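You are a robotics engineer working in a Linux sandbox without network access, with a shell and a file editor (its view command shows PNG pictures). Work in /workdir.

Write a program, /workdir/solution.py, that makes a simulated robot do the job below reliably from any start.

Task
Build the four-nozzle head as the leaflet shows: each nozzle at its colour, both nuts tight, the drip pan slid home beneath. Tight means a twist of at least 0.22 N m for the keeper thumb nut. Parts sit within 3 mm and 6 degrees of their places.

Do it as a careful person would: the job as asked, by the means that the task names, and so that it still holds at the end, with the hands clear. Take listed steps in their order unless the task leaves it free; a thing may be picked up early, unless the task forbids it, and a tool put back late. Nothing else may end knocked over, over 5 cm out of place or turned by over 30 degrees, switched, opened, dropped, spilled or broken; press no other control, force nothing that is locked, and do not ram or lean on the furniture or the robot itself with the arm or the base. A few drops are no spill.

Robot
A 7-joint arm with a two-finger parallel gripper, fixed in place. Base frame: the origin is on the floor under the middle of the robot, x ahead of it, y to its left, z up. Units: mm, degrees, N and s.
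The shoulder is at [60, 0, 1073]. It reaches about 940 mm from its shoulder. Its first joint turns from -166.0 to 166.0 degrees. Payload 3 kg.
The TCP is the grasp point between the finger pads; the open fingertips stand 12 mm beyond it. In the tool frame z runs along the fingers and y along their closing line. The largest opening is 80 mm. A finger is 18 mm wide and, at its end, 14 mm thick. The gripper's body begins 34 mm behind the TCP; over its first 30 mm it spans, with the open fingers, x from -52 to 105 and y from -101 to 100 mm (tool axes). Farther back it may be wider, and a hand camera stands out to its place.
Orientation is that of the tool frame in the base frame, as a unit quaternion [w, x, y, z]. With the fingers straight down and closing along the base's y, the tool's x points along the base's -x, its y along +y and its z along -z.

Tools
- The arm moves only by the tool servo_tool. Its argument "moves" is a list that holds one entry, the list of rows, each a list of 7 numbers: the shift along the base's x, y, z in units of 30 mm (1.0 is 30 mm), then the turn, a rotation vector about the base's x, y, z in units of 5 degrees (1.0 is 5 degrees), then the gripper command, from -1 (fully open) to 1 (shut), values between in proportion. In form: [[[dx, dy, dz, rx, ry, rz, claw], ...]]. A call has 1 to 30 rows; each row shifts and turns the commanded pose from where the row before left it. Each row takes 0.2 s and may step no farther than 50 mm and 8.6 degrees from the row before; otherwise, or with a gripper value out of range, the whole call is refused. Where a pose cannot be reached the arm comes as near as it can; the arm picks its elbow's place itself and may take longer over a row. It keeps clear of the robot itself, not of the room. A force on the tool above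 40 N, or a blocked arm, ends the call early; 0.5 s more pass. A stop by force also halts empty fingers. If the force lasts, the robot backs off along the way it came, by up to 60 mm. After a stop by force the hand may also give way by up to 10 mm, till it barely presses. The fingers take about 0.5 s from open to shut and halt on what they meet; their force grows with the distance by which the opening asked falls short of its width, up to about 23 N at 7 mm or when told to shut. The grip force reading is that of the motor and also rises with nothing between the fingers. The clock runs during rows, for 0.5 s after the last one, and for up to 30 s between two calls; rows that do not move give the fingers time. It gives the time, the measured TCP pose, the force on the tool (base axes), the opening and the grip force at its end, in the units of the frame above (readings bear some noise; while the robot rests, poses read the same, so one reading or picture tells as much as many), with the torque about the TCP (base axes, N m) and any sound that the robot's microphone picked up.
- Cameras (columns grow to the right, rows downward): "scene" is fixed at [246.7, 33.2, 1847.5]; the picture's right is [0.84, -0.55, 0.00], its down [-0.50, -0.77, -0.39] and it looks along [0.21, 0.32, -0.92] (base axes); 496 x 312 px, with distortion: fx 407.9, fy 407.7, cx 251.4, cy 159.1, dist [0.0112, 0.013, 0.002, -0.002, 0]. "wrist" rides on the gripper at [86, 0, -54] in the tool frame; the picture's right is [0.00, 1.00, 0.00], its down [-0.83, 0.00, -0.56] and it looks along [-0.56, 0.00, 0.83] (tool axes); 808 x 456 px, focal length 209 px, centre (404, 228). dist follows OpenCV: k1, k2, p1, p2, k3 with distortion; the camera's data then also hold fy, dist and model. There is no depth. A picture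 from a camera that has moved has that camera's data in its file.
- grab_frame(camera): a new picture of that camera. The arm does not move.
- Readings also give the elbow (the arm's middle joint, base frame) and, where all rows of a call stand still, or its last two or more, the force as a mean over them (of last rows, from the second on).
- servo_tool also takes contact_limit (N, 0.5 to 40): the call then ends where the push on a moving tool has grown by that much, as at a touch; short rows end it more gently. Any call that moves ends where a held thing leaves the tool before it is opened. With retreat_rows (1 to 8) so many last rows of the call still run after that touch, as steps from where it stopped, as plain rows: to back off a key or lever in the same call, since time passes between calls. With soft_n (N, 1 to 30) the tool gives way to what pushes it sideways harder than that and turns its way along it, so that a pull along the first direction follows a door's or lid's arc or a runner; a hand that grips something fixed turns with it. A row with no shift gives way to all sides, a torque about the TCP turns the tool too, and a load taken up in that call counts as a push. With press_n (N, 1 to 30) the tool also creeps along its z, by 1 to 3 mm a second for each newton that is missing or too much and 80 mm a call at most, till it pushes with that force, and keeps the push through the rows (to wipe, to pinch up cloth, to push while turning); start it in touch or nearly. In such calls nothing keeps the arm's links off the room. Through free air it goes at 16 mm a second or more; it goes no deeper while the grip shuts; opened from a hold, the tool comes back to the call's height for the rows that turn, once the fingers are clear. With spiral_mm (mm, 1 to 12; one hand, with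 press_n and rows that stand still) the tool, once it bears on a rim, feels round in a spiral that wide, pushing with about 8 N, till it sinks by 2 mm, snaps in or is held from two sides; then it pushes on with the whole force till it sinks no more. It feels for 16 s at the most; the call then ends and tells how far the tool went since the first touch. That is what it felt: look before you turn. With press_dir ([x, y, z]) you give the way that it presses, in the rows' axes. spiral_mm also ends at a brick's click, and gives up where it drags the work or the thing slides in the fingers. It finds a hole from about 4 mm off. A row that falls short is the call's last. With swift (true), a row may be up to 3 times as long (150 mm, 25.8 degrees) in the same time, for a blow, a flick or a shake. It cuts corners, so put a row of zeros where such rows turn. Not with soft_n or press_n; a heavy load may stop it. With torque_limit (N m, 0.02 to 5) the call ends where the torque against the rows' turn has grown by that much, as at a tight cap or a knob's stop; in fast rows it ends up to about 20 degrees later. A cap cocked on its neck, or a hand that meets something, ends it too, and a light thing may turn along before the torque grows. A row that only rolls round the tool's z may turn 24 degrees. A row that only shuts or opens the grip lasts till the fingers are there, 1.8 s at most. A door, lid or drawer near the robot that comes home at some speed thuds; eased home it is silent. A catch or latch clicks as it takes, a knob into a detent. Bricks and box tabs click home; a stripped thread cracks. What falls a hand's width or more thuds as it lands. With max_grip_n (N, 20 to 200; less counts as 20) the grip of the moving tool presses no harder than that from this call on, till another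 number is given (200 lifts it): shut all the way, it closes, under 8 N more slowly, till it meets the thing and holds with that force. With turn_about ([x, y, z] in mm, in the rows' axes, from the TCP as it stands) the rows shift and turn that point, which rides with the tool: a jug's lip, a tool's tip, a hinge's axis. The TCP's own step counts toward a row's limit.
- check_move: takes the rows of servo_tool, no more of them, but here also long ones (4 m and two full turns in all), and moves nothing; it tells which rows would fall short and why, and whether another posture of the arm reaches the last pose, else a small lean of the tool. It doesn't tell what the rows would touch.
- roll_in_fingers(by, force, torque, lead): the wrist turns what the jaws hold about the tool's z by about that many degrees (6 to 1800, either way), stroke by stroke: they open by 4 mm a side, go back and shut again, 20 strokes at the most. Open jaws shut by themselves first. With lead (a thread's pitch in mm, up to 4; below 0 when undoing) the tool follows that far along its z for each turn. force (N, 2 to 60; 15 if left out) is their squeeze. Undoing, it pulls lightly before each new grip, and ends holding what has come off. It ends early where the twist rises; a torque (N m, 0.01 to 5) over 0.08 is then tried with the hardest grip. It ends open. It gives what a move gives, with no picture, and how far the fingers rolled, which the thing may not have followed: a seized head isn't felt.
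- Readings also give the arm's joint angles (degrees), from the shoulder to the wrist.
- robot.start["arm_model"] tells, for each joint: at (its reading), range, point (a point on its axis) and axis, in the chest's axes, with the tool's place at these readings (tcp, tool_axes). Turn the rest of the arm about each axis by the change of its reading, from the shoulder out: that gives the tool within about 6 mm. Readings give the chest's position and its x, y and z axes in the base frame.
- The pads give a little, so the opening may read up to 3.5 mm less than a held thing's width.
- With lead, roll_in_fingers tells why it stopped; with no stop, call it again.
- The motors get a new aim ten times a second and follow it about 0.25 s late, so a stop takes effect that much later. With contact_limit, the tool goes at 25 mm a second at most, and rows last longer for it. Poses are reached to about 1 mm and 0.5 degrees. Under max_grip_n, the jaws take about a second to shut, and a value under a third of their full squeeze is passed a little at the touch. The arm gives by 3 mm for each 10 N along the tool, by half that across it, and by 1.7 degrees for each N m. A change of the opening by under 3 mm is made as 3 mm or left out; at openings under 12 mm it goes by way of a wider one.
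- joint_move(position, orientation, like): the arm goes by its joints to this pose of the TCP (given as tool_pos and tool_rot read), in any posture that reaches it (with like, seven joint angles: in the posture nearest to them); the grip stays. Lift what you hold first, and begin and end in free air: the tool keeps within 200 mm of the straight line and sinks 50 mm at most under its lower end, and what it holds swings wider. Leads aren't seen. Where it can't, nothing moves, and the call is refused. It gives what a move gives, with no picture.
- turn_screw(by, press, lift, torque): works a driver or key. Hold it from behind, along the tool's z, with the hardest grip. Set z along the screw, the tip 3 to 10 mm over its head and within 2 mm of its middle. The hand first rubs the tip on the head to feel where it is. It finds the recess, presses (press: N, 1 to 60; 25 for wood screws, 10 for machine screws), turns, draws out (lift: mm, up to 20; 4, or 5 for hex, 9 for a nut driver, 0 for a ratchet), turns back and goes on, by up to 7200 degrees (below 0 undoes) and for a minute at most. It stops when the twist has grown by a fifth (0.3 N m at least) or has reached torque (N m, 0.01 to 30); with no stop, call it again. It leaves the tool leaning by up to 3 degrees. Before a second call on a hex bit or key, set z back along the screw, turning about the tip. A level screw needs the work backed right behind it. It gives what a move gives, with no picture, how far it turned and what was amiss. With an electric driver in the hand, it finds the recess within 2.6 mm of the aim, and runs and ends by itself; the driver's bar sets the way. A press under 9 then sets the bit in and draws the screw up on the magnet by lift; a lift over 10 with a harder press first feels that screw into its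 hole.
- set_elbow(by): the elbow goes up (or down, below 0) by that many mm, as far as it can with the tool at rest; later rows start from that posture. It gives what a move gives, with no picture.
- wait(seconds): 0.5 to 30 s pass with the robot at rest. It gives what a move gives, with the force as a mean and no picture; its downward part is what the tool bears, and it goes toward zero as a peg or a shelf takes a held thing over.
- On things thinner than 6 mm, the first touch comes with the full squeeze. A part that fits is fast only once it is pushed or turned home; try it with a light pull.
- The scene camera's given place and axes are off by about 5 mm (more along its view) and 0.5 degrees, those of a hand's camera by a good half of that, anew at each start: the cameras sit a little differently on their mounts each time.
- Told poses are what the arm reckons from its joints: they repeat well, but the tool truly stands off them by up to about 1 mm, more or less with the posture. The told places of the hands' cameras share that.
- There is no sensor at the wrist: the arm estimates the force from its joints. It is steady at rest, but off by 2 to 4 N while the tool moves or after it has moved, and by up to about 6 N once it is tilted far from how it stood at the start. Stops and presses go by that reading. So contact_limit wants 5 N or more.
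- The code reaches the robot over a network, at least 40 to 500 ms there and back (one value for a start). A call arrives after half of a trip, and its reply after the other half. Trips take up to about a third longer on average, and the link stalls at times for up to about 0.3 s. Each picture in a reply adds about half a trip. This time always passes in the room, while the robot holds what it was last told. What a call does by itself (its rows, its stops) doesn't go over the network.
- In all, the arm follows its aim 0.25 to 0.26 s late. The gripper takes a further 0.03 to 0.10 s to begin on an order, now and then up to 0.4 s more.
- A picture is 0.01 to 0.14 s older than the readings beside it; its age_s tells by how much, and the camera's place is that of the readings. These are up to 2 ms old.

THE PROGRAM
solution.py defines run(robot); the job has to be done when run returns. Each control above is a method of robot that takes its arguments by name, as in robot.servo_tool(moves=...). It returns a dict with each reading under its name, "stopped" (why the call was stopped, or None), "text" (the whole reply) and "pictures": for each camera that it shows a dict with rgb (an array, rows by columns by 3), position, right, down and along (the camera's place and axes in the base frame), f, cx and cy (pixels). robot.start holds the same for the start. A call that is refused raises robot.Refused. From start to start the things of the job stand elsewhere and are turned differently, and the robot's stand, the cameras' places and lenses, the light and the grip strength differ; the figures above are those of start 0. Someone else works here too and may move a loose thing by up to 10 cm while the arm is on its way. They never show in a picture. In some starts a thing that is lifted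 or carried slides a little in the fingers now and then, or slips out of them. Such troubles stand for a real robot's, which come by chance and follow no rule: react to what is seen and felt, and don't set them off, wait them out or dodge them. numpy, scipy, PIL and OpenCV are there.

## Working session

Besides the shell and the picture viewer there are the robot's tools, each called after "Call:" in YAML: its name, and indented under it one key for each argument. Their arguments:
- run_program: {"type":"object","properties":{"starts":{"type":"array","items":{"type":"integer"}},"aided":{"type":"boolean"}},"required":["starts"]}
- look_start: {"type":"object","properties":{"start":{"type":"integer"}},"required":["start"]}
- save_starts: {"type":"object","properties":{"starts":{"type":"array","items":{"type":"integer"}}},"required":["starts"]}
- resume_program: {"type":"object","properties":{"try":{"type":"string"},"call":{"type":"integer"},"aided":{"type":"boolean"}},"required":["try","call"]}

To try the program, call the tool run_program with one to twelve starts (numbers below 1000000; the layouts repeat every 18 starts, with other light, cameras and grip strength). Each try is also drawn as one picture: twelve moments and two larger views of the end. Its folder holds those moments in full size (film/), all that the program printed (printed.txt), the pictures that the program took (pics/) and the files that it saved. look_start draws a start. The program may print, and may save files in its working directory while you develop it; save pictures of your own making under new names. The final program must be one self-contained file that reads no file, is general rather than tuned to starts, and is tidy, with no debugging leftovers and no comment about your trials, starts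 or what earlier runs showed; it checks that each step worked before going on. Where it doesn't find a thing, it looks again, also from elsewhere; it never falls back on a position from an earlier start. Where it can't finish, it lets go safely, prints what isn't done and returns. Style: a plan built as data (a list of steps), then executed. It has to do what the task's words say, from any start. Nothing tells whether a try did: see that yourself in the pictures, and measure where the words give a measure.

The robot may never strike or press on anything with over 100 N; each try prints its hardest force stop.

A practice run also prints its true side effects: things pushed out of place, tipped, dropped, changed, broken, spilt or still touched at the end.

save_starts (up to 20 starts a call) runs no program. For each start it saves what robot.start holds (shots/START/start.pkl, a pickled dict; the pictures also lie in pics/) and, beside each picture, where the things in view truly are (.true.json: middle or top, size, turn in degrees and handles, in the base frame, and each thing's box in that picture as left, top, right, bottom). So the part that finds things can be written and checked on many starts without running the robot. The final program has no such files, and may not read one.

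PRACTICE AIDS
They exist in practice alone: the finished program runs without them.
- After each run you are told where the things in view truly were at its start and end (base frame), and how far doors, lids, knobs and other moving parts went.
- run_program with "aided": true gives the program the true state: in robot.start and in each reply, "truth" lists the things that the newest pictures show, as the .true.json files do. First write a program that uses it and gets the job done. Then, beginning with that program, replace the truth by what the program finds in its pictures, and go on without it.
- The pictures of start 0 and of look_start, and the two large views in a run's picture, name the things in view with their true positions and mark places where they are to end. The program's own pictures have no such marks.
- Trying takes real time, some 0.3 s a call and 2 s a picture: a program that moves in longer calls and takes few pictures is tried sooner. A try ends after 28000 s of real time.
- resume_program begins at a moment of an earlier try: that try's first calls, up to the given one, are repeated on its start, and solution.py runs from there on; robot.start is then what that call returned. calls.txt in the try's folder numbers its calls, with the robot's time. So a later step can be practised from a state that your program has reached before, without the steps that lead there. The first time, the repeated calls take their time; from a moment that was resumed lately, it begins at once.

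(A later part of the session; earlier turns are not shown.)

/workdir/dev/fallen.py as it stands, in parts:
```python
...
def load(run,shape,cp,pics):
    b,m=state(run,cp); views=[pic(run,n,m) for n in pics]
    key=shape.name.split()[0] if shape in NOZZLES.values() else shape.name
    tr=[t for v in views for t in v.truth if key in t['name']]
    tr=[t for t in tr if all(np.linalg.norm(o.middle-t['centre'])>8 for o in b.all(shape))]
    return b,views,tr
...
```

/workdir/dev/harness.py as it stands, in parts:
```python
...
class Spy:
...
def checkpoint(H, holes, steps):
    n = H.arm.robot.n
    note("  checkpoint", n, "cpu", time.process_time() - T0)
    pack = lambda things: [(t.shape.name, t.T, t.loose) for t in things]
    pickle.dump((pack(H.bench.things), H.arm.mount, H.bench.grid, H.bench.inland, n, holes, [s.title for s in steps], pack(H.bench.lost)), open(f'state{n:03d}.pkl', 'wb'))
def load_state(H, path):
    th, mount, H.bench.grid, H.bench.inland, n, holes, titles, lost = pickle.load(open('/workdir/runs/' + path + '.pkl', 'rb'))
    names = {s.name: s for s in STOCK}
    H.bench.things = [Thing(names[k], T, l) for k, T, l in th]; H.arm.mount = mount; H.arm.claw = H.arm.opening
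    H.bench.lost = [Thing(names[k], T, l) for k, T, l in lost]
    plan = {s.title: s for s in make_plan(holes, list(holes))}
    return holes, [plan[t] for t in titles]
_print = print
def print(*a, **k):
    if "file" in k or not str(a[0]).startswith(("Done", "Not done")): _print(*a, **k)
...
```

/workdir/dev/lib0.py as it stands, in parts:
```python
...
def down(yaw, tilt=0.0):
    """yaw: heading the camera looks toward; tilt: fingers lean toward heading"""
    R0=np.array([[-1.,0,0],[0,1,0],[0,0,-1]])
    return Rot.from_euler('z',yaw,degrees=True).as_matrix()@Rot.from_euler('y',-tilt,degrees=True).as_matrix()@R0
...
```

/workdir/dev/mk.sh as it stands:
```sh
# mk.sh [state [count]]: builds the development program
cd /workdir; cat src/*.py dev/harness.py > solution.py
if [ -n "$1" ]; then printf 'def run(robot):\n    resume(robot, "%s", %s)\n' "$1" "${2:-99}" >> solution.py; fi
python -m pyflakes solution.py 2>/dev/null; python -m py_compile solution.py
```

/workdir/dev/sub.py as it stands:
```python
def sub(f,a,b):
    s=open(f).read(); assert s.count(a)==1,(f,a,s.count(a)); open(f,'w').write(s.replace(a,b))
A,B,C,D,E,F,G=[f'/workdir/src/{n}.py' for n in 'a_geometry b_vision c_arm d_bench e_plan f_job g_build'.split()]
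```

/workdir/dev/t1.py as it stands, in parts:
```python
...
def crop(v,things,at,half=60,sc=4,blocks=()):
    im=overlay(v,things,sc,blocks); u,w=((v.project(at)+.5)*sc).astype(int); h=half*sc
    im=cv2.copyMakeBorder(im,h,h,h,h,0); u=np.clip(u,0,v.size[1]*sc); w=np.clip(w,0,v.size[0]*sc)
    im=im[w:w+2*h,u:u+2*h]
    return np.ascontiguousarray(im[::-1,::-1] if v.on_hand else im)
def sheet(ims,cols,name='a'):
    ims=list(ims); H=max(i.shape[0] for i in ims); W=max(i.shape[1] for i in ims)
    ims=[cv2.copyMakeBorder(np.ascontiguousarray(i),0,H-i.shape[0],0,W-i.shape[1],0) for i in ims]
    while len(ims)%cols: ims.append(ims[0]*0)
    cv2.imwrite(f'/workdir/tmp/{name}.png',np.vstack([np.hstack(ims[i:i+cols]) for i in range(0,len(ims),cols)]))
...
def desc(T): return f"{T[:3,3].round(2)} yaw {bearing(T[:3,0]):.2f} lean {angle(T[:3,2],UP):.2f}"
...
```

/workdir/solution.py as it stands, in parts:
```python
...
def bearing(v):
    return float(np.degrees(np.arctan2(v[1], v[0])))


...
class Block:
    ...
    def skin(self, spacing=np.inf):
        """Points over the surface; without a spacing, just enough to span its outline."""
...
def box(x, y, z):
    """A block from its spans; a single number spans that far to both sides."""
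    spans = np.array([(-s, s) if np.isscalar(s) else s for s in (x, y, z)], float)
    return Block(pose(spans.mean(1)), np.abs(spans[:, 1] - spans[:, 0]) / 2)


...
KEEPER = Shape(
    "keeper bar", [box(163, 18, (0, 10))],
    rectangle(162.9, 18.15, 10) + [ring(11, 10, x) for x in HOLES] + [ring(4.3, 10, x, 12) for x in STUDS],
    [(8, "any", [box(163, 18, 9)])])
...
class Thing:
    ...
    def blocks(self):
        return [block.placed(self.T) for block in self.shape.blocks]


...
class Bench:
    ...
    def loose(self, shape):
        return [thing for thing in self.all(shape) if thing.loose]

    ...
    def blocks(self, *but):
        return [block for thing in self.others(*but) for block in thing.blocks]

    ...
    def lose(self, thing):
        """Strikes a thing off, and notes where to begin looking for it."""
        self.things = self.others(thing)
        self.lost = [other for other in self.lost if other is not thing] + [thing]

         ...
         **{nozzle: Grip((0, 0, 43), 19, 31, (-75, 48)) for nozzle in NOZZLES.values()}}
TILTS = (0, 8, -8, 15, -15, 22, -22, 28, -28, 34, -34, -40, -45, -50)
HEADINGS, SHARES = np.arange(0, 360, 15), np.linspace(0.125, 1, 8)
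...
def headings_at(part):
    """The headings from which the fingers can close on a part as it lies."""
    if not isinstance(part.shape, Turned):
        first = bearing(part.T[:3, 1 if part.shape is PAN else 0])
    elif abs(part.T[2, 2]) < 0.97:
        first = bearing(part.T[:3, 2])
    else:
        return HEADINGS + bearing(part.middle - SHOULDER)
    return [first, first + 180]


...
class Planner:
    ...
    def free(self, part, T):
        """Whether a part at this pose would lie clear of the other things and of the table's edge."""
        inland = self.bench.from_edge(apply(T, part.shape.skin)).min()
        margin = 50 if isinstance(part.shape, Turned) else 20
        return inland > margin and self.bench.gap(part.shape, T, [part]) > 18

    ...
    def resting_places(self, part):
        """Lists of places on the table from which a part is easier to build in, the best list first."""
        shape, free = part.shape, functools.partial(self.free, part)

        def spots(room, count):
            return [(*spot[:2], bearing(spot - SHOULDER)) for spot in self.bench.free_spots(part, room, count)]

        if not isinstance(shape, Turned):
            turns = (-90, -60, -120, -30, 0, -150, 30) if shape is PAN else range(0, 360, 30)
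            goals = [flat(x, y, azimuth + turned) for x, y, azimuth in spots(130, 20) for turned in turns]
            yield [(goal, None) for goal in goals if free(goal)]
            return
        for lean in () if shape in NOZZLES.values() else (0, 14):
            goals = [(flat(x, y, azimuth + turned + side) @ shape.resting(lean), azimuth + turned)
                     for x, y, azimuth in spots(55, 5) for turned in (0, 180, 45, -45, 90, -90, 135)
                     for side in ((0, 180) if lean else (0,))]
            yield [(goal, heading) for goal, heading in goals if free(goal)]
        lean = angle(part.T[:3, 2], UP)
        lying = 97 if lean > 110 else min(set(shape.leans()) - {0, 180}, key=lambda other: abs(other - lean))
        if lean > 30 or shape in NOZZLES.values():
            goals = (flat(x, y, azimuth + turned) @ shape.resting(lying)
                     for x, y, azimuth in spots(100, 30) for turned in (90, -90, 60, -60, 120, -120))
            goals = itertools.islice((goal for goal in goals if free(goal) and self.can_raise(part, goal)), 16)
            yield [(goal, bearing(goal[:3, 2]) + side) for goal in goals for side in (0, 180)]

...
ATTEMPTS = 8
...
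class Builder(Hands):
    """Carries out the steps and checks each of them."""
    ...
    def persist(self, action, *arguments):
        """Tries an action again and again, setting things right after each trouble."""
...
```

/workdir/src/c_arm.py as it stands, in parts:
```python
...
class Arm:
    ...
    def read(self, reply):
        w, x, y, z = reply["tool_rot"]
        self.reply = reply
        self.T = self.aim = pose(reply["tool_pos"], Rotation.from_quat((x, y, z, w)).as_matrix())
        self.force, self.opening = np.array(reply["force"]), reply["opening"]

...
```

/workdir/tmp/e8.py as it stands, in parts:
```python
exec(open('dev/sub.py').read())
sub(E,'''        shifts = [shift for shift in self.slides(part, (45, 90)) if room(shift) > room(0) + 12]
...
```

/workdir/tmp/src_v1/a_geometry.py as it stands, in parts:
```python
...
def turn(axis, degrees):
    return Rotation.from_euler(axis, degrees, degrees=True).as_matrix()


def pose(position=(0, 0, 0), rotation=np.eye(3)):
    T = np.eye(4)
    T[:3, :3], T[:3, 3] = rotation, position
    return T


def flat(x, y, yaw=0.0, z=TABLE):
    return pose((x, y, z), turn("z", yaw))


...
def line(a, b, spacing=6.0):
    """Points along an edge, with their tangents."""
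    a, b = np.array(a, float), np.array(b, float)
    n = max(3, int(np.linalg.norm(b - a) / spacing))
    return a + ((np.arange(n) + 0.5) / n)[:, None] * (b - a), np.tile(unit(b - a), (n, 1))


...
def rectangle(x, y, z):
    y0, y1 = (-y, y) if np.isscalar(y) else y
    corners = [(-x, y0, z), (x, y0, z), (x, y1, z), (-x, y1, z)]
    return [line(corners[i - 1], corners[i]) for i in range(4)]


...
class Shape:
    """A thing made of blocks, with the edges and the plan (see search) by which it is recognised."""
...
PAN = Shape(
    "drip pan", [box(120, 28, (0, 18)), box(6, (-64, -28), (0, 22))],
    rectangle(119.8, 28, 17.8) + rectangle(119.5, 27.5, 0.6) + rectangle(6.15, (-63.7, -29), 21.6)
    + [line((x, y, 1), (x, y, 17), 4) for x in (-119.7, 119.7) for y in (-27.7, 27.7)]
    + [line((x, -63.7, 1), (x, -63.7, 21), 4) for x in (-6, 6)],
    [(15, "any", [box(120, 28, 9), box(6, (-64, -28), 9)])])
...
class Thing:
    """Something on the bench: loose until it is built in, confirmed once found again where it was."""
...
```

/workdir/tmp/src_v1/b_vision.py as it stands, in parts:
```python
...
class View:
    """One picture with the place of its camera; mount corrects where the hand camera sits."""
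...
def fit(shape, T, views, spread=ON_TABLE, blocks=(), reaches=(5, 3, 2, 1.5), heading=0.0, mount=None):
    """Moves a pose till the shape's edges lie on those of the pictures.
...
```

```bash
cd /workdir && cat src/d_bench.py; grep -n "^class \|^def \|^[A-Z_, ]* = " src/a_geometry.py | cut -c1-150
```

```text
# ---------------------------------------------------------------- the bench

STOCK = {FRAME: 1, PAN: 1, KEEPER: 1, CADDY: 1, LEAFLET: 1, **{n: 1 for n in NOZZLES.values()},
         BUSH: 4, SPACER: 2, NUT: 2}


class Bench:
    """What stands where, as last seen."""

    def __init__(self):
        self.things, self.lost, self.grid, self.inland = [], [], None, None

    def all(self, shape):
        return [thing for thing in self.things if thing.shape is shape]

    def loose(self, shape):
        return [thing for thing in self.all(shape) if thing.loose]

    def missing(self):
        return [shape for shape, count in STOCK.items() if len(self.all(shape)) < count]

    def others(self, *things):
        return [thing for thing in self.things if thing not in things]

    def blocks(self, *but):
        return [block for thing in self.others(*but) for block in thing.blocks]

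    def outline(self, views):
        """Maps the table top, as each cell's distance from its edge."""
        points = np.vstack([view.on_level(np.argwhere(view.mat)[::7, ::-1], TABLE) for view in views])
        points = points[np.linalg.norm(points - SHOULDER, axis=1) < 1400]
        if len(points) < 200:
            raise Trouble("the bench's mat is not in sight")
        middle = (points.min(0) + points.max(0)) / 2
        self.grid = grid_about(middle, 780)
        top = np.zeros(self.grid.shape[:2], np.uint8)
        cv2.fillConvexPoly(top, cv2.convexHull(np.int32((points - self.grid[0, 0])[:, :2] / CELL)), 1)
        inside, outside = (cv2.distanceTransform(mask, cv2.DIST_L2, 3) for mask in (top, 1 - top))
        self.inland = CELL * (inside - outside)

    def from_edge(self, points):
        cells = np.clip(np.int32(np.round((points - self.grid[0, 0])[..., :2] / CELL)), 0, len(self.grid) - 1)
        return self.inland[cells[..., 1], cells[..., 0]]

    def lose(self, thing):
        """Strikes a thing off, and notes where to begin looking for it."""
        self.things = self.others(thing)
        self.lost = [other for other in self.lost if other is not thing] + [thing]

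    def strike_off(self, views, but=None):
        """Loses the loose things in whose place the pictures show bare mat. Returns whether any."""
        gone = []
        for thing, view in itertools.product(self.others(but), views):
            if thing.loose and not thing.confirmed and thing not in gone:
                core = apply(thing.T, thing.shape.core)
                near = np.linalg.norm(core - view.eye, axis=1) < 380
                seen = core[near & view.shows(core, self.blocks(thing), 3)]
                if (len(seen) > len(core) / 3 and view.share("mat", seen) > 0.5 and thing.sure >
                        fit(thing.shape, thing.T, [view], (3, 3, 0, 0, 0, 3), reaches=(2,)).support):
                    note("gone", thing.shape.name, thing.T, view.share("mat", seen))
                    gone.append(thing)
        for thing in gone:
            self.lose(thing)
        return bool(gone)

    def take_stock(self, views, shapes=STOCK, fallen=False):
        """Looks in the pictures for whatever is not accounted for, if need be in any resting pose."""
        for shape in shapes:
            if shape in NOZZLES.values():
                self.find_in_caddy(shape, views)
            if shape in self.missing():
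                if isinstance(shape, Turned) and (fallen or shape in NOZZLES.values()):
                    self.find_fallen(shape, views)
                else:
                    self.find(shape, views, fallen)
        for old in self.lost:
            for thing in self.loose(old.shape):
                thing.confirmed |= apart(thing.middle, old.middle) < 5
        self.lost = [thing for thing in self.lost if thing.shape in self.missing()]

    def admit(self, shape, T):
        """Books a find, unless all of its kind are accounted for or it is one of them seen again."""
        thing = Thing(shape, T, shape not in (FRAME, LEAFLET))
        if shape in self.missing() and all(np.linalg.norm(thing.middle - t.middle) > 20 for t in self.all(shape)):
            self.things.append(thing)

    def find(self, shape, views, fallen):
        """Finds things that stand on the table by their plan; a fallen one may be leaning on something."""
        usable = [view.open & ~view.silhouette(self.things, 2) for view in views]
        yaws = [0] if isinstance(shape, Turned) else np.arange(0, 360 if shape in (FRAME, PAN) else 180, 5)
        if shape is LEAFLET and self.all(FRAME):
            yaws = bearing(self.all(FRAME)[0].T[:3, 0]) + np.arange(-40, 41, 4)
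        found, wanted = [], STOCK[shape] - len(self.all(shape))
        for score, T in search(shape.plan, views, usable, self.grid, self.inland > -20, yaws, wanted + 3):
            if score > 0.3 and (shape is LEAFLET or apart(T[:3, 3], SHOULDER) < 960):
                result = fit(shape, T, views, blocks=self.blocks(), reaches=(8, 5, 3, 2))
                if fallen and shape in (KEEPER, PAN) and result.support < 0.75:
                    leaning = fit(shape, result.T, views, (30, 30, 15, 10, 10, 30), self.blocks(),
                                  (16, 12, 8, 5, 3, 2))
                    result = leaning if leaning.support > max(0.6, result.support + 0.15) else result
                found.append((score + 0.4 * result.support, result.T))
                note("found", shape.name, round(score, 2), round(result.support, 2), result.T)
        for worth, T in sorted(found, key=lambda entry: -entry[0]):
            if worth > 0.65:
                self.admit(shape, T)

    def find_in_caddy(self, shape, views):
        for caddy, x in itertools.product(self.all(CADDY), SLOTS):
            T = caddy.T @ pose((x, 0, CADDY_TOP))
            cap = apply(T, [(0, 0, z) for z in (46, 49, 52)])
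            shares = [view.share(shape.colour, cap) for view in views if view.shows(cap).all()]
            if not self.all(shape) and shares and np.mean(shares) > 0.4:
                self.things.append(Thing(shape, T))

    def likely_spots(self, shape, views, usable):
        """Places on the table and on the frame where a part's colour shows; for a grey one, the frame's tops."""
        frame = self.all(FRAME)[0]
        plate, bridge = frame.blocks[:2]
        over_bridge = bridge.distance(self.grid + (TABLE + BRIDGE_TOP) * UP) < 8
        in_reach = (self.inland > -8) & (np.linalg.norm((self.grid - SHOULDER)[..., :2], axis=-1) < 960)
        tries = [(0, 13, in_reach, 8), (BRIDGE_TOP, 13, over_bridge, 2)]
        if shape in NOZZLES.values():
            tries.append((0, shape.spot[0] - shape.low[2], in_reach, 2))
        for level, height, allowed, count in tries:
            plan = [(level + height, shape.colour, [post(shape.spot[1], (-9, 9))])]
            unhidden = [ok & ~view.silhouette(self.things, 0, TABLE + level + height + 15)
                        for view, ok in zip(views, usable)]
            for score, spot in search(plan, views, unhidden, self.grid, allowed, [0], count):
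                if score > 0.15:
                    on_plate = plate.distance(spot[:3, 3] + 5 * UP) < 0
                    yield shifted(spot, max(level, PLATE_TOP * on_plate) * UP)
        for x in range(-150, 151, 30) if shape is BUSH else ():
            for y, z in ((0, BRIDGE_TOP), (-62, PLATE_TOP), (-30, PLATE_TOP), (35, PLATE_TOP)):
                if z == BRIDGE_TOP or y < -50 or abs(x) > 140:
                    yield frame.T @ pose((x, y, z))

    def find_fallen(self, shape, views):
        """Finds a round part in whichever resting pose fits the pictures best."""
        alike = [t for t in self.things if shape is BUSH or t.shape.colour == shape.colour]
        usable, blocks = [view.open & ~view.silhouette(alike, 2) for view in views], self.blocks()
        bare = [view.table & ~view.silhouette(self.things) for view in views]
        leans, step, support, count = shape.leans(), 15, 0.6, 70
        if shape in NOZZLES.values():
            leans, step, support, count = (0, 82, 89, 96, 103), 3, 0.45, 250
        for spot in self.likely_spots(shape, views, usable):
            near = post(2.5 * shape.spot[1] + 10, (0, 30)).placed(spot).skin()
            patches = [view.paint([near]) & view.colours[shape.colour] & ok for view, ok in zip(views, usable)]
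            overlap, fits = functools.partial(self.overlap, shape, views, patches, bare), []
            for lean in leans:
                lying = 0 < lean < 180
                yaws = range(0, 360, step) if lying else [0]
                poses = [spot @ flat(0, 0, yaw, 0) @ shape.resting(lean) for yaw in yaws]
                slid = [slide(shape, T, views, blocks) for T in sorted(poses, key=overlap)[-12:]]
                spread = (4, 4, 3, 10 * (lying and shape is NUT), 3 * lying, 8)
                fits += [fit(shape, T @ spin, views, spread, blocks, heading=bearing(T[:3, 2]))
                         for score, T in sorted(slid, key=lambda entry: entry[0])[-4:] if score > 0.5
                         for spin in shape.spins]
            on_bridge = spot[2, 3] > TABLE + BRIDGE_TOP - 5
            yielding = [thing for thing in self.things if thing.loose or on_bridge and thing.shape is FRAME]
            fits = [found for found in fits if found.count > count and found.support > support
                    and self.gap(shape, found.T, yielding) > -4]
            best = max(fits, key=lambda found: found.support + overlap(found.T), default=None)
            note(*(("fallen", shape.name, spot[2, 3] - TABLE, best.T, best.support, best.count, np.array([overlap(best.T)]), max(slide(shape, best.T, views, blocks)[0], 0)) if best else ("#",)))
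            if best and overlap(best.T) > 0.6:
                self.admit(shape, best.T)
            if shape not in self.missing():
                return

    @staticmethod
    def overlap(shape, views, patches, bare, T):
        """How well a shape at this pose covers the patches of its colour and keeps off the mat, up to 1.

        Only where the table should be bare does it tell much that no mat shows.
        """
        hulls, shared, either = [apply(T, hull) for hull in shape.hulls], 0, 0
        for view, patch, table in zip(views, patches, bare):
            drawn = view.paint(hulls) & view.open
            shared += np.where((table | patch)[drawn], 1.0, 0.65) @ view.colours["any"][drawn]
            either += np.count_nonzero(drawn | patch & table)
        return shared / max(either, 1)

    def free_spots(self, part, room, count):
        """Places within easy reach with so much bare table around them, the nearest to the part first."""
        points = self.grid[::6, ::6].reshape(-1, 3) + (TABLE + 8) * UP
        reach = np.hypot(*(points - SHOULDER)[:, :2].T)
        points = points[(reach > 380) & (reach < 690) & (self.from_edge(points) > 70)]
        blocks = self.blocks(part) + [SURROUNDS.placed(self.all(FRAME)[0].T)]
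        gaps = np.min([block.distance(points + h * UP) - h / 2 for block in blocks for h in (0, 90)], 0)
        gaps = np.minimum(gaps, self.from_edge(points))
        cost = np.hypot(*(points - part.middle)[:, :2].T) + 12 * np.maximum(room - gaps, 0)
        spots = []
        for point in points[np.argsort(cost)]:
            if len(spots) < count and all(apart(point, spot) > 45 for spot in spots):
                spots.append(point)
        return spots

    def gap(self, shape, T, but=()):
        """The least distance between a shape at this pose and the things on the bench, up to FAR."""
        least = FAR
        for thing in self.others(*but):
            to_shape = inverse(T) @ thing.T
            spans = np.linalg.norm(shape.high - shape.low) + np.linalg.norm(thing.shape.high - thing.shape.low)
            if np.linalg.norm(apply(to_shape, thing.shape.middle) - shape.middle) < spans / 2 + FAR:
                least = min(least, shape.gap(apply(to_shape, thing.shape.skin)),
                            thing.shape.gap(apply(inverse(to_shape), shape.skin)))
        return least

    def clearance(self, s, opening, but=(), least_room=0.0):
        """How far the hand at this stance is from everything; far below zero if out of reach."""
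        T = tool(s)
        wrist, room = wrist_of(s)
        if room < least_room:
            return -FAR
        hand = hand_shape(round(opening))
        return min(self.gap(hand, T, but), self.gap(WRIST, wrist, but),
                   apply(T, hand.skin)[:, 2].min() - TABLE)


18:TABLE = 740.0
19:UP = np.array([0.0, 0.0, 1.0])
20:FAR = 30.0
23:def turn(axis, degrees):
27:def pose(position=(0, 0, 0), rotation=np.eye(3)):
28:    T = np.eye(4)
33:def flat(x, y, yaw=0.0, z=TABLE):
37:def inverse(T):
41:def apply(T, points):
45:def shifted(T, offset):
49:def nudged(T, step, pivot):
51:    R = Rotation.from_rotvec(step[3:], degrees=True).as_matrix()
55:def rotation_onto(a, b):
60:def unit(v):
64:def bearing(v):
68:def towards(degrees):
72:def angle(a, b):
76:def wrapped(degrees):
80:def apart(a, b):
85:class Block:
123:def box(x, y, z):
129:def post(radius, z, x=0.0):
133:def line(a, b, spacing=6.0):
140:def ring(radius, z, x=0.0, n=24):
146:def rectangle(x, y, z):
152:def joined(edges):
156:class Shape:
180:class Turned(Shape):
198:        R = turn("y", lean)
250:HOLES = (-90.0, -30.0, 30.0, 90.0)
251:STUDS = (-145.0, 145.0)
252:PLATE_TOP, BRIDGE_TOP, STUD_TOP = 10.0, 110.0, 145.0
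253:CADDY_TOP, SLOTS = 80.0, (-75.0, -25.0, 25.0, 75.0)
255:FRAME = Shape(
263:KEEPER = Shape(
267:PAN = Shape(
273:CADDY = Shape(
279:LEAFLET = Shape(
285:BUSH = Turned("guide bush", [(0, 11.2), (14.5, 12.3), (14.5, 17.1), (24, 17.1)], (16, 15), "grey", bore=8.3)
286:SPACER = Turned("spacer", [(0, 11.1), (15, 11.1)], (8, 10), "orange", bore=4.4)
287:NUT = Turned("thumb nut", [(0, 8.2), (13, 8.2), (13, 16.3, 2.8), (24, 16.1, 2.8)], (16, 14), "black")
288:NOZZLE_BODY = [(-47, 6.25), (0, 6.25), (0, 14), (4.7, 14), (4.7, 8.8), (24, 8.8), (24, 9.3), (53, 9.3), (56, 6.5)]
289:NOZZLES = {colour: Turned(f"{colour} nozzle", [(-72.5, tip), (-50, tip), *NOZZLE_BODY], (38, 9), colour,
292:APRON = Shape("way in for the pan", [box(124, (-88, -70), (0, 60)), box(32, (-126, -70), (0, 60))])
293:SURROUNDS = box(165, 126, (0, 60))
295:SHOULDER = np.array([60.0, 0.0, 1073.0])
296:FINGERTIP = 12.0
297:CAMERA = pose((86.3, 0, -54.0), turn("y", -34.1) @ turn("z", 90))
298:PALM = [box(22, 101, (-50, -34)), box(31, 101, (-100, -50)), box((-52, -28), 18, (-86, -46)),
302:WRIST = Shape("wrist", [post(54, (-56, 100)), post(46, (100, 128))])
305:def fingers(opening):
312:def hand_shape(opening):
316:SURE = 0.42
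319:class Thing:
```

```bash
cd /workdir && sed -n '156,178p;255,272p;298,344p' src/a_geometry.py; grep -n "^def search" -A32 src/b_vision.py; grep -n "^def fit" -A12 src/b_vision.py
```

```text
class Shape:
    """A thing made of blocks, with the edges and the plan (see search) by which it is recognised."""

    def __init__(self, name, blocks, edges=(), plan=(), colour="any"):
        self.name, self.blocks, self.plan, self.colour = name, blocks, plan, colour
        self.fixed_edges = joined(edges) if edges else None
        self.hulls, self.spins = [block.skin() for block in blocks], [np.eye(4)]
        self.skin = np.vstack([block.skin(12) for block in blocks])
        self.low, self.high = self.skin.min(0), self.skin.max(0)
        self.middle = (self.low + self.high) / 2
        self.core = np.vstack([0.75 * block.skin(12) + 0.25 * block.T[:3, 3] for block in blocks])

    def gap(self, points):
        """The least distance to points given in the shape's own frame, up to FAR."""
        near = points[((points > self.low - FAR) & (points < self.high + FAR)).all(1)]
        return min(FAR, *(b.distance(near).min() for b in self.blocks)) if len(near) else FAR

    def edges(self, eye):
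        """The edge points and tangents that an eye, given in the shape's own frame, can see."""
        points, tangents = self.fixed_edges
        seen = ~np.any([b.hides(points, eye, -1.0) for b in self.blocks], 0)
        return points[seen], tangents[seen]

FRAME = Shape(
    "frame",
    [box(165, (-78, 45.5), (0, PLATE_TOP)), box(165, 22, (98, BRIDGE_TOP)), box(128, (31, 37), (PLATE_TOP, 18))]
    + [box((122 * s, 128 * s), (-38, 31), (PLATE_TOP, 18)) for s in (-1, 1)]
    + [post(10, (PLATE_TOP, 98), x) for x in STUDS] + [post(4, (BRIDGE_TOP, STUD_TOP), x) for x in STUDS],
    rectangle(164.9, 22.1, BRIDGE_TOP) + rectangle(164.5, (-77.9, 45.4), 9.1)
    + [ring(12.15, BRIDGE_TOP, x) for x in HOLES],
    [(9, "any", [box(165, (-78, 45), 9)]), (105, "any", [box(165, 22, 9)])])
KEEPER = Shape(
    "keeper bar", [box(163, 18, (0, 10))],
    rectangle(162.9, 18.15, 10) + [ring(11, 10, x) for x in HOLES] + [ring(4.3, 10, x, 12) for x in STUDS],
    [(8, "any", [box(163, 18, 9)])])
PAN = Shape(
    "drip pan", [box(120, 28, (0, 18)), box(6, (-64, -28), (0, 22))],
    rectangle(119.8, 28, 17.8) + rectangle(119.5, 27.5, 0.6) + rectangle(6.15, (-63.7, -29), 21.6)
    + [line((x, y, 1), (x, y, 17), 4) for x in (-119.7, 119.7) for y in (-27.7, 27.7)]
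    + [line((x, -63.7, 1), (x, -63.7, 21), 4) for x in (-6, 6)],
    [(15, "any", [box(120, 28, 9), box(6, (-64, -28), 9)])])
PALM = [box(22, 101, (-50, -34)), box(31, 101, (-100, -50)), box((-52, -28), 18, (-86, -46)),
        box((30, 78), 6, (-100, -66)), box(13, 13, (-24, 3)).placed(CAMERA),
        post(45, (-160, -100)), box(40, (-90, 0), (-142, -100)), box(12, (40, 106), (-120, -90)),
        post(60, (-265, -160))]
WRIST = Shape("wrist", [post(54, (-56, 100)), post(46, (100, 128))])


def fingers(opening):
    y = opening / 2
    return [box(9, (s * (y + a), s * (y + b)), z) for s in (-1, 1)
            for a, b, z in ((0, 14.5, (-5, FINGERTIP)), (8, 20, (-13, -5)), (12, 26.5, (-34, -13)))]


@functools.cache
def hand_shape(opening):
    return Shape("hand", PALM + fingers(opening))


SURE = 0.42


class Thing:
    """Something on the bench: loose until it is built in, confirmed once found again where it was."""

    def __init__(self, shape, T, loose=True):
        self.shape, self.T, self.loose, self.confirmed = shape, T, loose, False

    @property
    def middle(self):
        return apply(self.T, self.shape.middle)

    @property
    def footing(self):
        """The height of what it rests on."""
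        lowest = apply(self.T, self.shape.skin)[:, 2].min()
        return max([lowest] + [TABLE + top for top in (0, PLATE_TOP, BRIDGE_TOP) if TABLE + top < lowest + 4])

    @property
    def sure(self):
        """The share of matching edges that proves it to be there; less for polished steel and fallen parts."""
        return 0.3 if self.shape in NOZZLES.values() or abs(self.T[2, 2]) < 0.97 else SURE

    @property
    def blocks(self):
        return [block.placed(self.T) for block in self.shape.blocks]


216:def search(plan, views, usable, grid, allowed, yaws, count):
217-    """The likeliest places of a thing, with scores up to 1, found by sliding its plan over the bench.
218-
219-    The plan lists (height, colour, blocks): at that height they show that colour, with mat around.
220-    """
221-    scores = np.zeros((len(yaws), *grid.shape[:2]), np.float32)
222-    for height, colour, blocks in plan:
223-        points = grid + (TABLE + height) * UP
224-        votes = levelled(views, [v.colours[colour] for v in views], usable, points)
225-        body = np.where(allowed, votes.sum(0) / np.maximum(np.abs(votes).sum(0), 1), np.float32(-0.5))
226-        votes = levelled(views, [v.colours["mat"] for v in views], usable, points)
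227-        mat = np.where(votes.max(0) > 0, votes.max(0), votes.min(0))
228-        patch = grid_about((0, 0), 24 + max(np.linalg.norm(b.skin()[:, :2], axis=1).max() for b in blocks))
229-        for score, yaw in zip(scores, yaws):
230-            distance = np.min([b.distance(patch @ turn("z", yaw)) for b in blocks], 0)
231-            for image, kernel, weight in ((body, distance < -2, 0.65), (mat, abs(distance - 12) < 7, 0.35)):
232-                score += cv2.filter2D(image, -1, np.float32(kernel * weight / kernel.sum()),
233-                                      borderType=cv2.BORDER_CONSTANT)
234-    best, places = scores.max(0) / len(plan), []
235-    for _ in range(count):
236-        i, j = np.unravel_index(best.argmax(), best.shape)
237-        places.append((float(best[i, j]), flat(*grid[i, j, :2], yaws[scores[:, i, j].argmax()])))
238-        best[np.linalg.norm(grid - grid[i, j], axis=-1) < 28] = -1
239-    return places
240-
241-
158:def fit(shape, T, views, spread=ON_TABLE, blocks=(), reaches=(5, 3, 2, 1.5), heading=0.0, mount=None):
159-    """Moves a pose till the shape's edges lie on those of the pictures.
160-
161-    spread says how far it may go, along and about level axes with x towards the heading. Given a
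162-    mount, the hand camera's seat is adjusted too, in place. support is the share of matching edges.
163-    """
164-    spread = np.r_[spread, [5, 5, 5, 0.6, 0.6, 0.6] if mount is not None else []].astype(float)
165-    offset, axes = np.zeros(len(spread)), turn("z", heading)
166-    for reach in (*reaches, None):
167-        pivot, rows, errors = apply(T, shape.middle), [], []
168-        for view in views:
169-            points, normals = view.edges_of(shape, T, blocks)
170-            if len(points):
```

```bash
cd /workdir && cat dev/t1.py | head -40; cp -r src tmp/src_v2; grep -n "picture" runs/043_start3029/log.txt | awk '{print $2}' | tr '\n' ' ' | cut -c1-300; ls runs/043_start3029/state*
```

```text
import pickle,json,time,glob,os
MODS=sorted(glob.glob('/workdir/src/*.py'))
exec(''.join(open(m).read() for m in MODS))
np.set_printoptions(suppress=True,precision=2,linewidth=170)
PAL=dict(mat=(60,110,60),grey=(200,200,200),black=(120,0,120),orange=(0,128,255),red=(0,0,255),yellow=(0,255,255),green=(0,255,0),blue=(255,0,0))
def classes(v):
    im=np.zeros(v.size+(3,),np.uint8)
    for k,c in PAL.items(): im[v.colours[k]]=c
    im[~v.open]//=3
    return im
def overlay(v,things,sc=1,blocks=()):
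    im=cv2.resize(np.clip(v.image[:,:,::-1]*1.3,0,255).astype(np.uint8),None,fx=sc,fy=sc,interpolation=cv2.INTER_CUBIC)
    for t in things:
        X,n=v.edges_of(t.shape,t.T,blocks)
        for u,w in (v.project(X)+.5)*sc-.5: cv2.circle(im,(int(round(u)),int(round(w))),1 if sc>2.5 else 0,(0,0,255),-1)
    return im
def crop(v,things,at,half=60,sc=4,blocks=()):
    im=overlay(v,things,sc,blocks); u,w=((v.project(at)+.5)*sc).astype(int); h=half*sc
    im=cv2.copyMakeBorder(im,h,h,h,h,0); u=np.clip(u,0,v.size[1]*sc); w=np.clip(w,0,v.size[0]*sc)
    im=im[w:w+2*h,u:u+2*h]
    return np.ascontiguousarray(im[::-1,::-1] if v.on_hand else im)
def sheet(ims,cols,name='a'):
    ims=list(ims); H=max(i.shape[0] for i in ims); W=max(i.shape[1] for i in ims)
    ims=[cv2.copyMakeBorder(np.ascontiguousarray(i),0,H-i.shape[0],0,W-i.shape[1],0) for i in ims]
    while len(ims)%cols: ims.append(ims[0]*0)
    cv2.imwrite(f'/workdir/tmp/{name}.png',np.vstack([np.hstack(ims[i:i+cols]) for i in range(0,len(ims),cols)]))
def truth(i):
    d={}
    for f in sorted(glob.glob(f'/workdir/shots/{i%18}/pics/*.true.json')):
        j=json.load(open(f))
        for t in (j if isinstance(j,list) else j['things']): d[(t['name'],tuple(t['centre']))]=t
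    return list(d.values())
def ov(i):
    return [View(p,o if c=='wrist' else None) for c,p,o in pickle.load(open(f'/workdir/runs/010_start{i}/ov.pkl','rb'))]
def desc(T): return f"{T[:3,3].round(2)} yaw {bearing(T[:3,0]):.2f} lean {angle(T[:3,2],UP):.2f}"
def state(run):
    th,mount,grid,inland,n=pickle.load(open(f'/workdir/runs/{run}/state.pkl','rb'))[:5]
    names={s.name:s for s in STOCK}; b=Bench(); b.grid,b.inland=grid,inland
    b.things=[Thing(names[k],T,l) for k,T,l in th]
    return b,mount
#1 #4 #6 #8 #10 #12 #14 #16 #18 #20 #22 #25 #32 #34 #36 #38 #42 #49 #51 #53 #56 #59 #63 #75 #83 #89 #92 #96 #98 #110 #118 #122 #129 #131 #133 #135 #138 #142 #151 #156 #158 #160 #162 #166 #170 #178 #182 #187 #203 #207 #211 #215 #223 #225 #228 #232 #240 #242 #246 #250 #259 #261 #265 #269 #277 #279 #28
runs/043_start3029/state020.pkl
runs/043_start3029/state203.pkl
runs/043_start3029/state223.pkl
runs/043_start3029/state240.pkl
runs/043_start3029/state259.pkl
runs/043_start3029/state277.pkl
runs/043_start3029/state295.pkl
runs/043_start3029/state314.pkl
runs/043_start3029/state332.pkl
runs/043_start3029/state350.pkl
runs/043_start3029/state368.pkl
runs/043_start3029/state385.pkl
runs/043_start3029/state402.pkl
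runs/043_start3029/state426.pkl
```

```bash
cd /workdir && cat > tmp/pan1.py <<'E'
exec(open('/workdir/dev/t1.py').read())
def note(*a): pass
th,mount,grid,inland=pickle.load(open('runs/043_start3029/state020.pkl','rb'))[:4]
def V(n,run='043_start3029'):
    c,p,o,t=pickle.load(open(f'runs/{run}/v{n:03d}.pkl','rb')); return View(p,o,mount)
OVER=flat(0,0,180,0)@pose((0,0,19.95),turn('x',-175.9))
base=rectangle(119.8, 28, 17.8) + rectangle(119.5, 27.5, 0.6) + rectangle(6.15, (-63.7, -29), 21.6)+ [line((x, y, 1), (x, y, 17), 4) for x in (-119.7, 119.7) for y in (-27.7, 27.7)]+ [line((x, -63.7, 1), (x, -63.7, 21), 4) for x in (-6, 6)]
P2=Shape('p',PAN.blocks,base+rectangle(6.15,(-63.7,-29),0.4))
ims=[]
for ns,T in [((32,34,36),flat(530.14,178.83,27.5)),((38,),flat(529.3,179.1,27.6)),((42,),flat(529.4,178.5,27.6)),((49,51,53),flat(407,92.5,-130.2)),((56,),flat(408,91.7,-130.1)),((59,),flat(408,91.7,-130.1)),((89,),flat(-59.5,677,-20.1)),((92,),flat(-59.5,677,-20.1)),((129,131,133),flat(101.5,555,-27.9)),((156,158,160),flat(150.4,597.1,138))]:
    vs=[V(n) for n in ns]; out=[]
    for sh in (PAN,P2):
        for spin in (np.eye(4),OVER):
            r=fit(sh,T@spin,vs,reaches=(8,5,3,2)); out.append(f'{r.support:.2f}/{r.count}')
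    r2=fit(P2,r.T,vs,(30,30,15,10,10,30),reaches=(16,12,8,5,3,2))
    print(ns,out,desc(r.T),'free',round(r2.support,2),desc(r2.T))
    if ns[0] in (56,89,92,129): ims.append(crop(vs[-1 if ns[0]!=129 else 1],[Thing(P2,r.T)],r.T[:3,3],half=150,sc=2))
sheet(ims,2,'m')
E
python tmp/pan1.py
```

```text
(32, 34, 36) ['0.91/471', '0.76/486', '0.89/492', '0.77/534'] [529.84 179.17 759.95] yaw -152.53 lean 175.90 free 0.83 [530.29 178.27 760.13] yaw -152.52 lean 178.24
(38,) ['0.84/154', '0.68/149', '0.81/164', '0.69/165'] [530.12 177.44 760.04] yaw -152.38 lean 175.90 free 0.82 [529.67 178.73 759.34] yaw -152.57 lean 179.45
(42,) ['0.82/131', '0.44/126', '0.81/139', '0.36/143'] [530.88 177.54 760.01] yaw -153.27 lean 175.90 free 0.72 [529.22 178.74 759.5 ] yaw -152.47 lean 179.71
(49, 51, 53) ['0.54/430', '0.73/411', '0.52/453', '0.74/454'] [408.01  91.5  759.89] yaw 49.82 lean 175.90 free 0.74 [407.85  91.43 759.83] yaw 49.90 lean 176.58
(56,) ['0.56/154', '0.70/149', '0.54/164', '0.70/165'] [409.48  90.5  759.99] yaw 49.97 lean 175.90 free 0.81 [409.    90.73 760.34] yaw 49.85 lean 174.82
(59,) ['0.29/133', '0.67/125', '0.27/141', '0.67/141'] [409.85  90.1  760.04] yaw 49.94 lean 175.90 free 0.67 [409.67  90.53 760.23] yaw 50.15 lean 175.78
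(89,) ['0.56/153', '0.82/148', '0.54/163', '0.81/164'] [-60.03 675.22 760.  ] yaw 159.80 lean 175.90 free 0.83 [-60.23 674.47 760.55] yaw 159.73 lean 175.53
(92,) ['0.38/128', '0.70/126', '0.37/136', '0.69/142'] [-59.74 675.74 760.62] yaw 159.57 lean 175.90 free 0.7 [-60.01 674.85 760.96] yaw 159.47 lean 175.77
(129, 131, 133) ['0.43/432', '0.39/411', '0.43/454', '0.39/459'] [101.9  555.77 759.98] yaw 152.10 lean 175.90 free 0.78 [103.08 556.28 764.39] yaw 152.02 lean 166.06
(156, 158, 160) ['0.90/456', '0.76/467', '0.90/471', '0.78/515'] [150.35 596.95 759.71] yaw -41.99 lean 175.90 free 0.77 [150.74 597.23 758.4 ] yaw -42.07 lean 176.44
```

View /workdir/tmp/m.png

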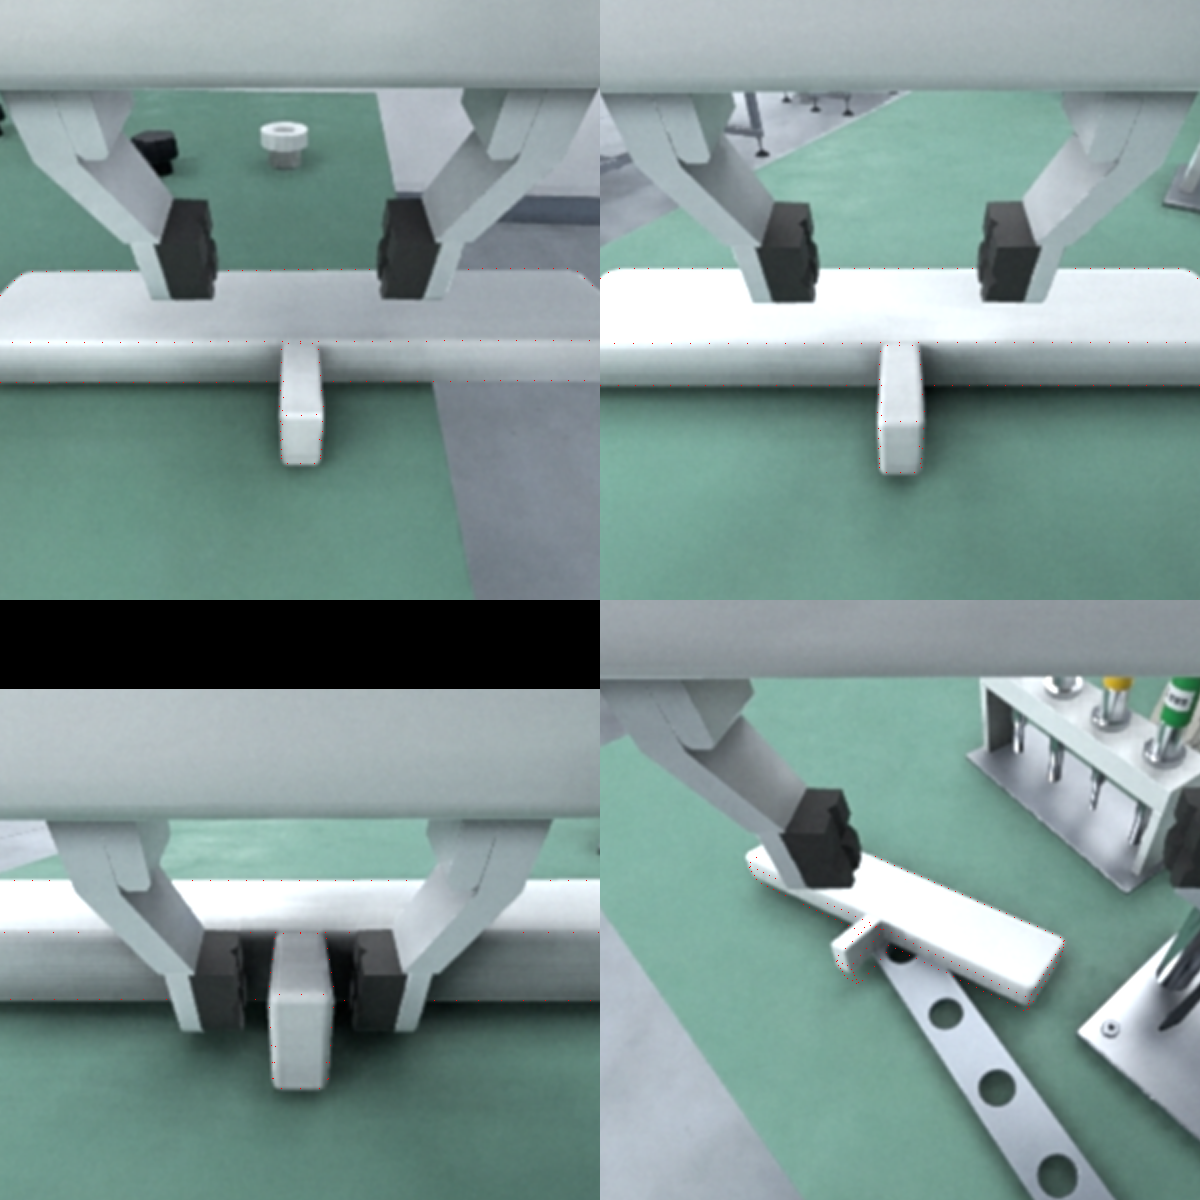

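```bash
cd /workdir && cat > tmp/e.py <<'E'
exec(open('dev/sub.py').read())
sub(A,'''        self.hulls, self.spins = [block.skin() for block in blocks], [np.eye(4)]
''','''        self.hulls, self.spins, self.rests = [block.skin() for block in blocks], [np.eye(4)], [np.eye(4)]
''')
sub(A,'''    [(15, "any", [box(120, 28, 9), box(6, (-64, -28), 9)])])
''','''    [(15, "any", [box(120, 28, 9), box(6, (-64, -28), 9)])])
# Besides upright, the pan rests on its back wall, facing either way, and upside down.
PAN.rests += [pose((0, 0, 28), turn("z", yaw) @ turn("x", -90)) for yaw in (0, 180)]
PAN.rests += [pose((0, 0, 20), turn("z", 180) @ turn("x", -176))]
''')
sub(D,'''                result = fit(shape, T, views, blocks=self.blocks(), reaches=(8, 5, 3, 2))
                if fallen and shape in (KEEPER, PAN) and result.support < 0.75:
                    leaning = fit(shape, result.T, views, (30, 30, 15, 10, 10, 30), self.blocks(),
                                  (16, 12, 8, 5, 3, 2))
                    result = leaning''','''                fits = [fit(shape, T @ rest, views, blocks=self.blocks(), reaches=(8, 5, 3, 2))
                        for rest in (shape.rests if fallen else shape.rests[:1])]
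                result = max(fits, key=lambda level: level.support)
                if fallen and shape in (KEEPER, PAN) and result.support < 0.75:
                    leaning = max((fit(shape, level.T, views, (30, 30, 15, 10, 10, 30), self.blocks(),
                                       (16, 12, 8, 5, 3, 2)) for level in fits), key=lambda tilted: tilted.support)
                    result = leaning''')
sub(E,'34, -34, -40, -45, -50)','34, -34, 40, -40, -45, -50)')
sub(E,'first = bearing(part.T[:3, 1 if part.shape is PAN else 0])','first = bearing(part.T[:3, 0]) + 90 * (part.shape is PAN)')
sub(E,'''            yield [(goal, None) for goal in goals if free(goal)]
''','''            for rest in shape.rests:
                yield [(goal @ rest, None) for goal in goals if free(goal @ rest)]
''')
E
python tmp/e.py; cat >> dev/harness.py <<'E'
def resume_pan(robot, path, at):
    H = Builder(Spy(robot)); holes, steps = load_state(H, path); step = steps[0]
    part = H.bench.loose(PAN)[0]; part.T = flat(*at); H.bench.lose(part)
    note("STEP", step.title); checkpoint(H, holes, steps)
    global ATTEMPTS; ATTEMPTS = 4
    H.persist(H.carry_out, step); _print("Done:", step.title)
E
sh dev/mk.sh; printf 'def run(robot):\n    resume_pan(robot, "043_start3029/state020", (380, 280, 0))\n' >> solution.py; sed -n '44,50p' runs/043_start3029/calls.txt | cut -c1-120
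```

```text
44 95.8 s servo_tool
45 99.2 s servo_tool
46 100.2 s servo_tool
47 101.6 s servo_tool
48 106.1 s servo_tool
49 106.4 s grab_frame
50 110.2 s servo_tool
```

Call:
resume_program:
  try: "043_start3029"
  call: 47

```text
start 3029: the program crashed; ended at 145 s after 19 calls; force stops 0; side effects: none; picture: runs/044_start3029/film.png
truly, at the start (base frame, mm): drip pan middle [586.0, 124.0, 751.0], turned 44.0 degrees; guide bush middle [655.0, 418.0, 752.0], turned -173.0 degrees; yellow trial nozzle middle [252.0, 666.0, 812.0], turned -51.0 degrees; guide bush middle [726.0, 84.0, 752.0], turned -64.0 degrees; red trial nozzle middle [189.0, 744.0, 812.0], turned -51.0 degrees; guide bush middle [769.0, 337.0, 752.0], turned -37.0 degrees; green trial nozzle middle [283.0, 627.0, 812.0], turned -51.0 degrees; guide bush middle [581.0, -41.0, 752.0], turned -44.0 degrees; blue trial nozzle middle [221.0, 705.0, 812.0], turned -51.0 degrees; keeper bar middle [157.0, 445.0, 745.0], turned 125.0 degrees; orange spacer middle [432.0, 515.0, 748.0], turned 74.0 degrees; orange spacer middle [582.0, 329.0, 748.0], turned 31.0 degrees; keeper thumb nut middle [814.0, 109.0, 752.0], turned 124.0 degrees; keeper thumb nut middle [628.0, 39.0, 752.0], turned -131.0 degrees; nozzle caddy middle [236.0, 685.0, 780.0], turned -51.0 degrees
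truly, at the end (base frame, mm): drip pan middle [394.0, 103.0, 750.0], turned 50.0 degrees; guide bush middle [655.0, 418.0, 752.0], turned -173.0 degrees; yellow trial nozzle middle [252.0, 666.0, 812.0], turned -51.0 degrees; guide bush middle [726.0, 84.0, 752.0], turned -64.0 degrees; red trial nozzle middle [189.0, 744.0, 812.0], turned -51.0 degrees; guide bush middle [769.0, 337.0, 752.0], turned -37.0 degrees; green trial nozzle middle [283.0, 627.0, 812.0], turned -51.0 degrees; guide bush middle [581.0, -41.0, 752.0], turned -44.0 degrees; blue trial nozzle middle [221.0, 705.0, 812.0], turned -51.0 degrees; keeper bar middle [157.0, 445.0, 745.0], turned 125.0 degrees; orange spacer middle [432.0, 515.0, 748.0], turned 74.0 degrees; orange spacer middle [582.0, 329.0, 748.0], turned 31.0 degrees; keeper thumb nut middle [814.0, 109.0, 752.0], turned 124.0 degrees; keeper thumb nut middle [628.0, 39.0, 752.0], turned -131.0 degrees
rm was stopped: out of reach
Trouble: the arm was stopped: out of reach
Trouble: the arm was stopped: out of reach
Traceback (most recent call last):
  File "solution.py", line 1941, in run
    resume_pan(robot, "043_start3029/state020", (380, 280, 0))
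    ~~~~~~~~~~^^^^^^^^^^^^^^^^^^^^^^^^^^^^^^^^^^^^^^^^^^^^^^^^
  File "solution.py", line 1939, in resume_pan
    H.persist(H.carry_out, step); _print("Done:", step.title)
    ~~~~~~~~~^^^^^^^^^^^^^^^^^^^
  File "solution.py", line 1811, in persist
    raise last
  File "solution.py", line 1806, in persist
    return action(*arguments)
  File "solution.py", line 1824, in carry_out
    step.action(self, step)
    ~~~~~~~~~~~^^^^^^^^^^^^
  File "solution.py", line 1718, in slide_in
    self.lower_in(step, *self.take_for(step, pose((0, PAN_ENTRY, PLATE_TOP))), slack=2.5)
                         ~~~~~~~~~~~~~^^^^^^^^^^^^^^^^^^^^^^^^^^^^^^^^^^^^^^^
  File "solution.py", line 1657, in take_for
    goal, heading = self.fetch(step.shape, places, step.entry + 12)
                    ~~~~~~~~~~^^^^^^^^^^^^^^^^^^^^^^^^^^^^^^^^^^^^^
  File "solution.py", line 1577, in fetch
    if not any(self.shift(thing) for thing in parts + neighbours):
           ~~~^^^^^^^^^^^^^^^^^^^^^^^^^^^^^^^^^^^^^^^^^^^^^^^^^^^
  File "solution.py", line 1577, in <genexpr>
    if not any(self.shift(thing) for thing in parts + neighbours):
               ~~~~~~~~~~^^^^^^^
  File "solution.py", line 1529, in shift
    self.pick(part, carry.grasp, exactly=False)
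    ~~~~~~~~~^^^^^^^^^^^^^^^^^^^^^^^^^^^^^^^^^^
  File "solution.py", line 1449, in pick
    self.travel(above, wide if self.bench.clearance(above, wide) > 3 else grip.width + slack)
    ~~~~~~~~~~~^^^^^^^^^^^^^^^^^^^^^^^^^^^^^^^^^^^^^^^^^^^^^^^^^^^^^^^^^^^^^^^^^^^^^^^^^^^^^^
  File "solution.py", line 1333, in travel
    arm.move(*first, *self.planner.way(arm.stance, s, arm.opening if self.part else arm.claw,
    ~~~~~~~~^^^^^^^^^^^^^^^^^^^^^^^^^^^^^^^^^^^^^^^^^^^^^^^^^^^^^^^^^^^^^^^^^^^^^^^^^^^^^^^^^
  File "solution.py", line 688, in move
    raise Trouble(f"the arm was stopped: {stopped}")
<run_path>.Trouble: the arm was stopped: out of reach
```

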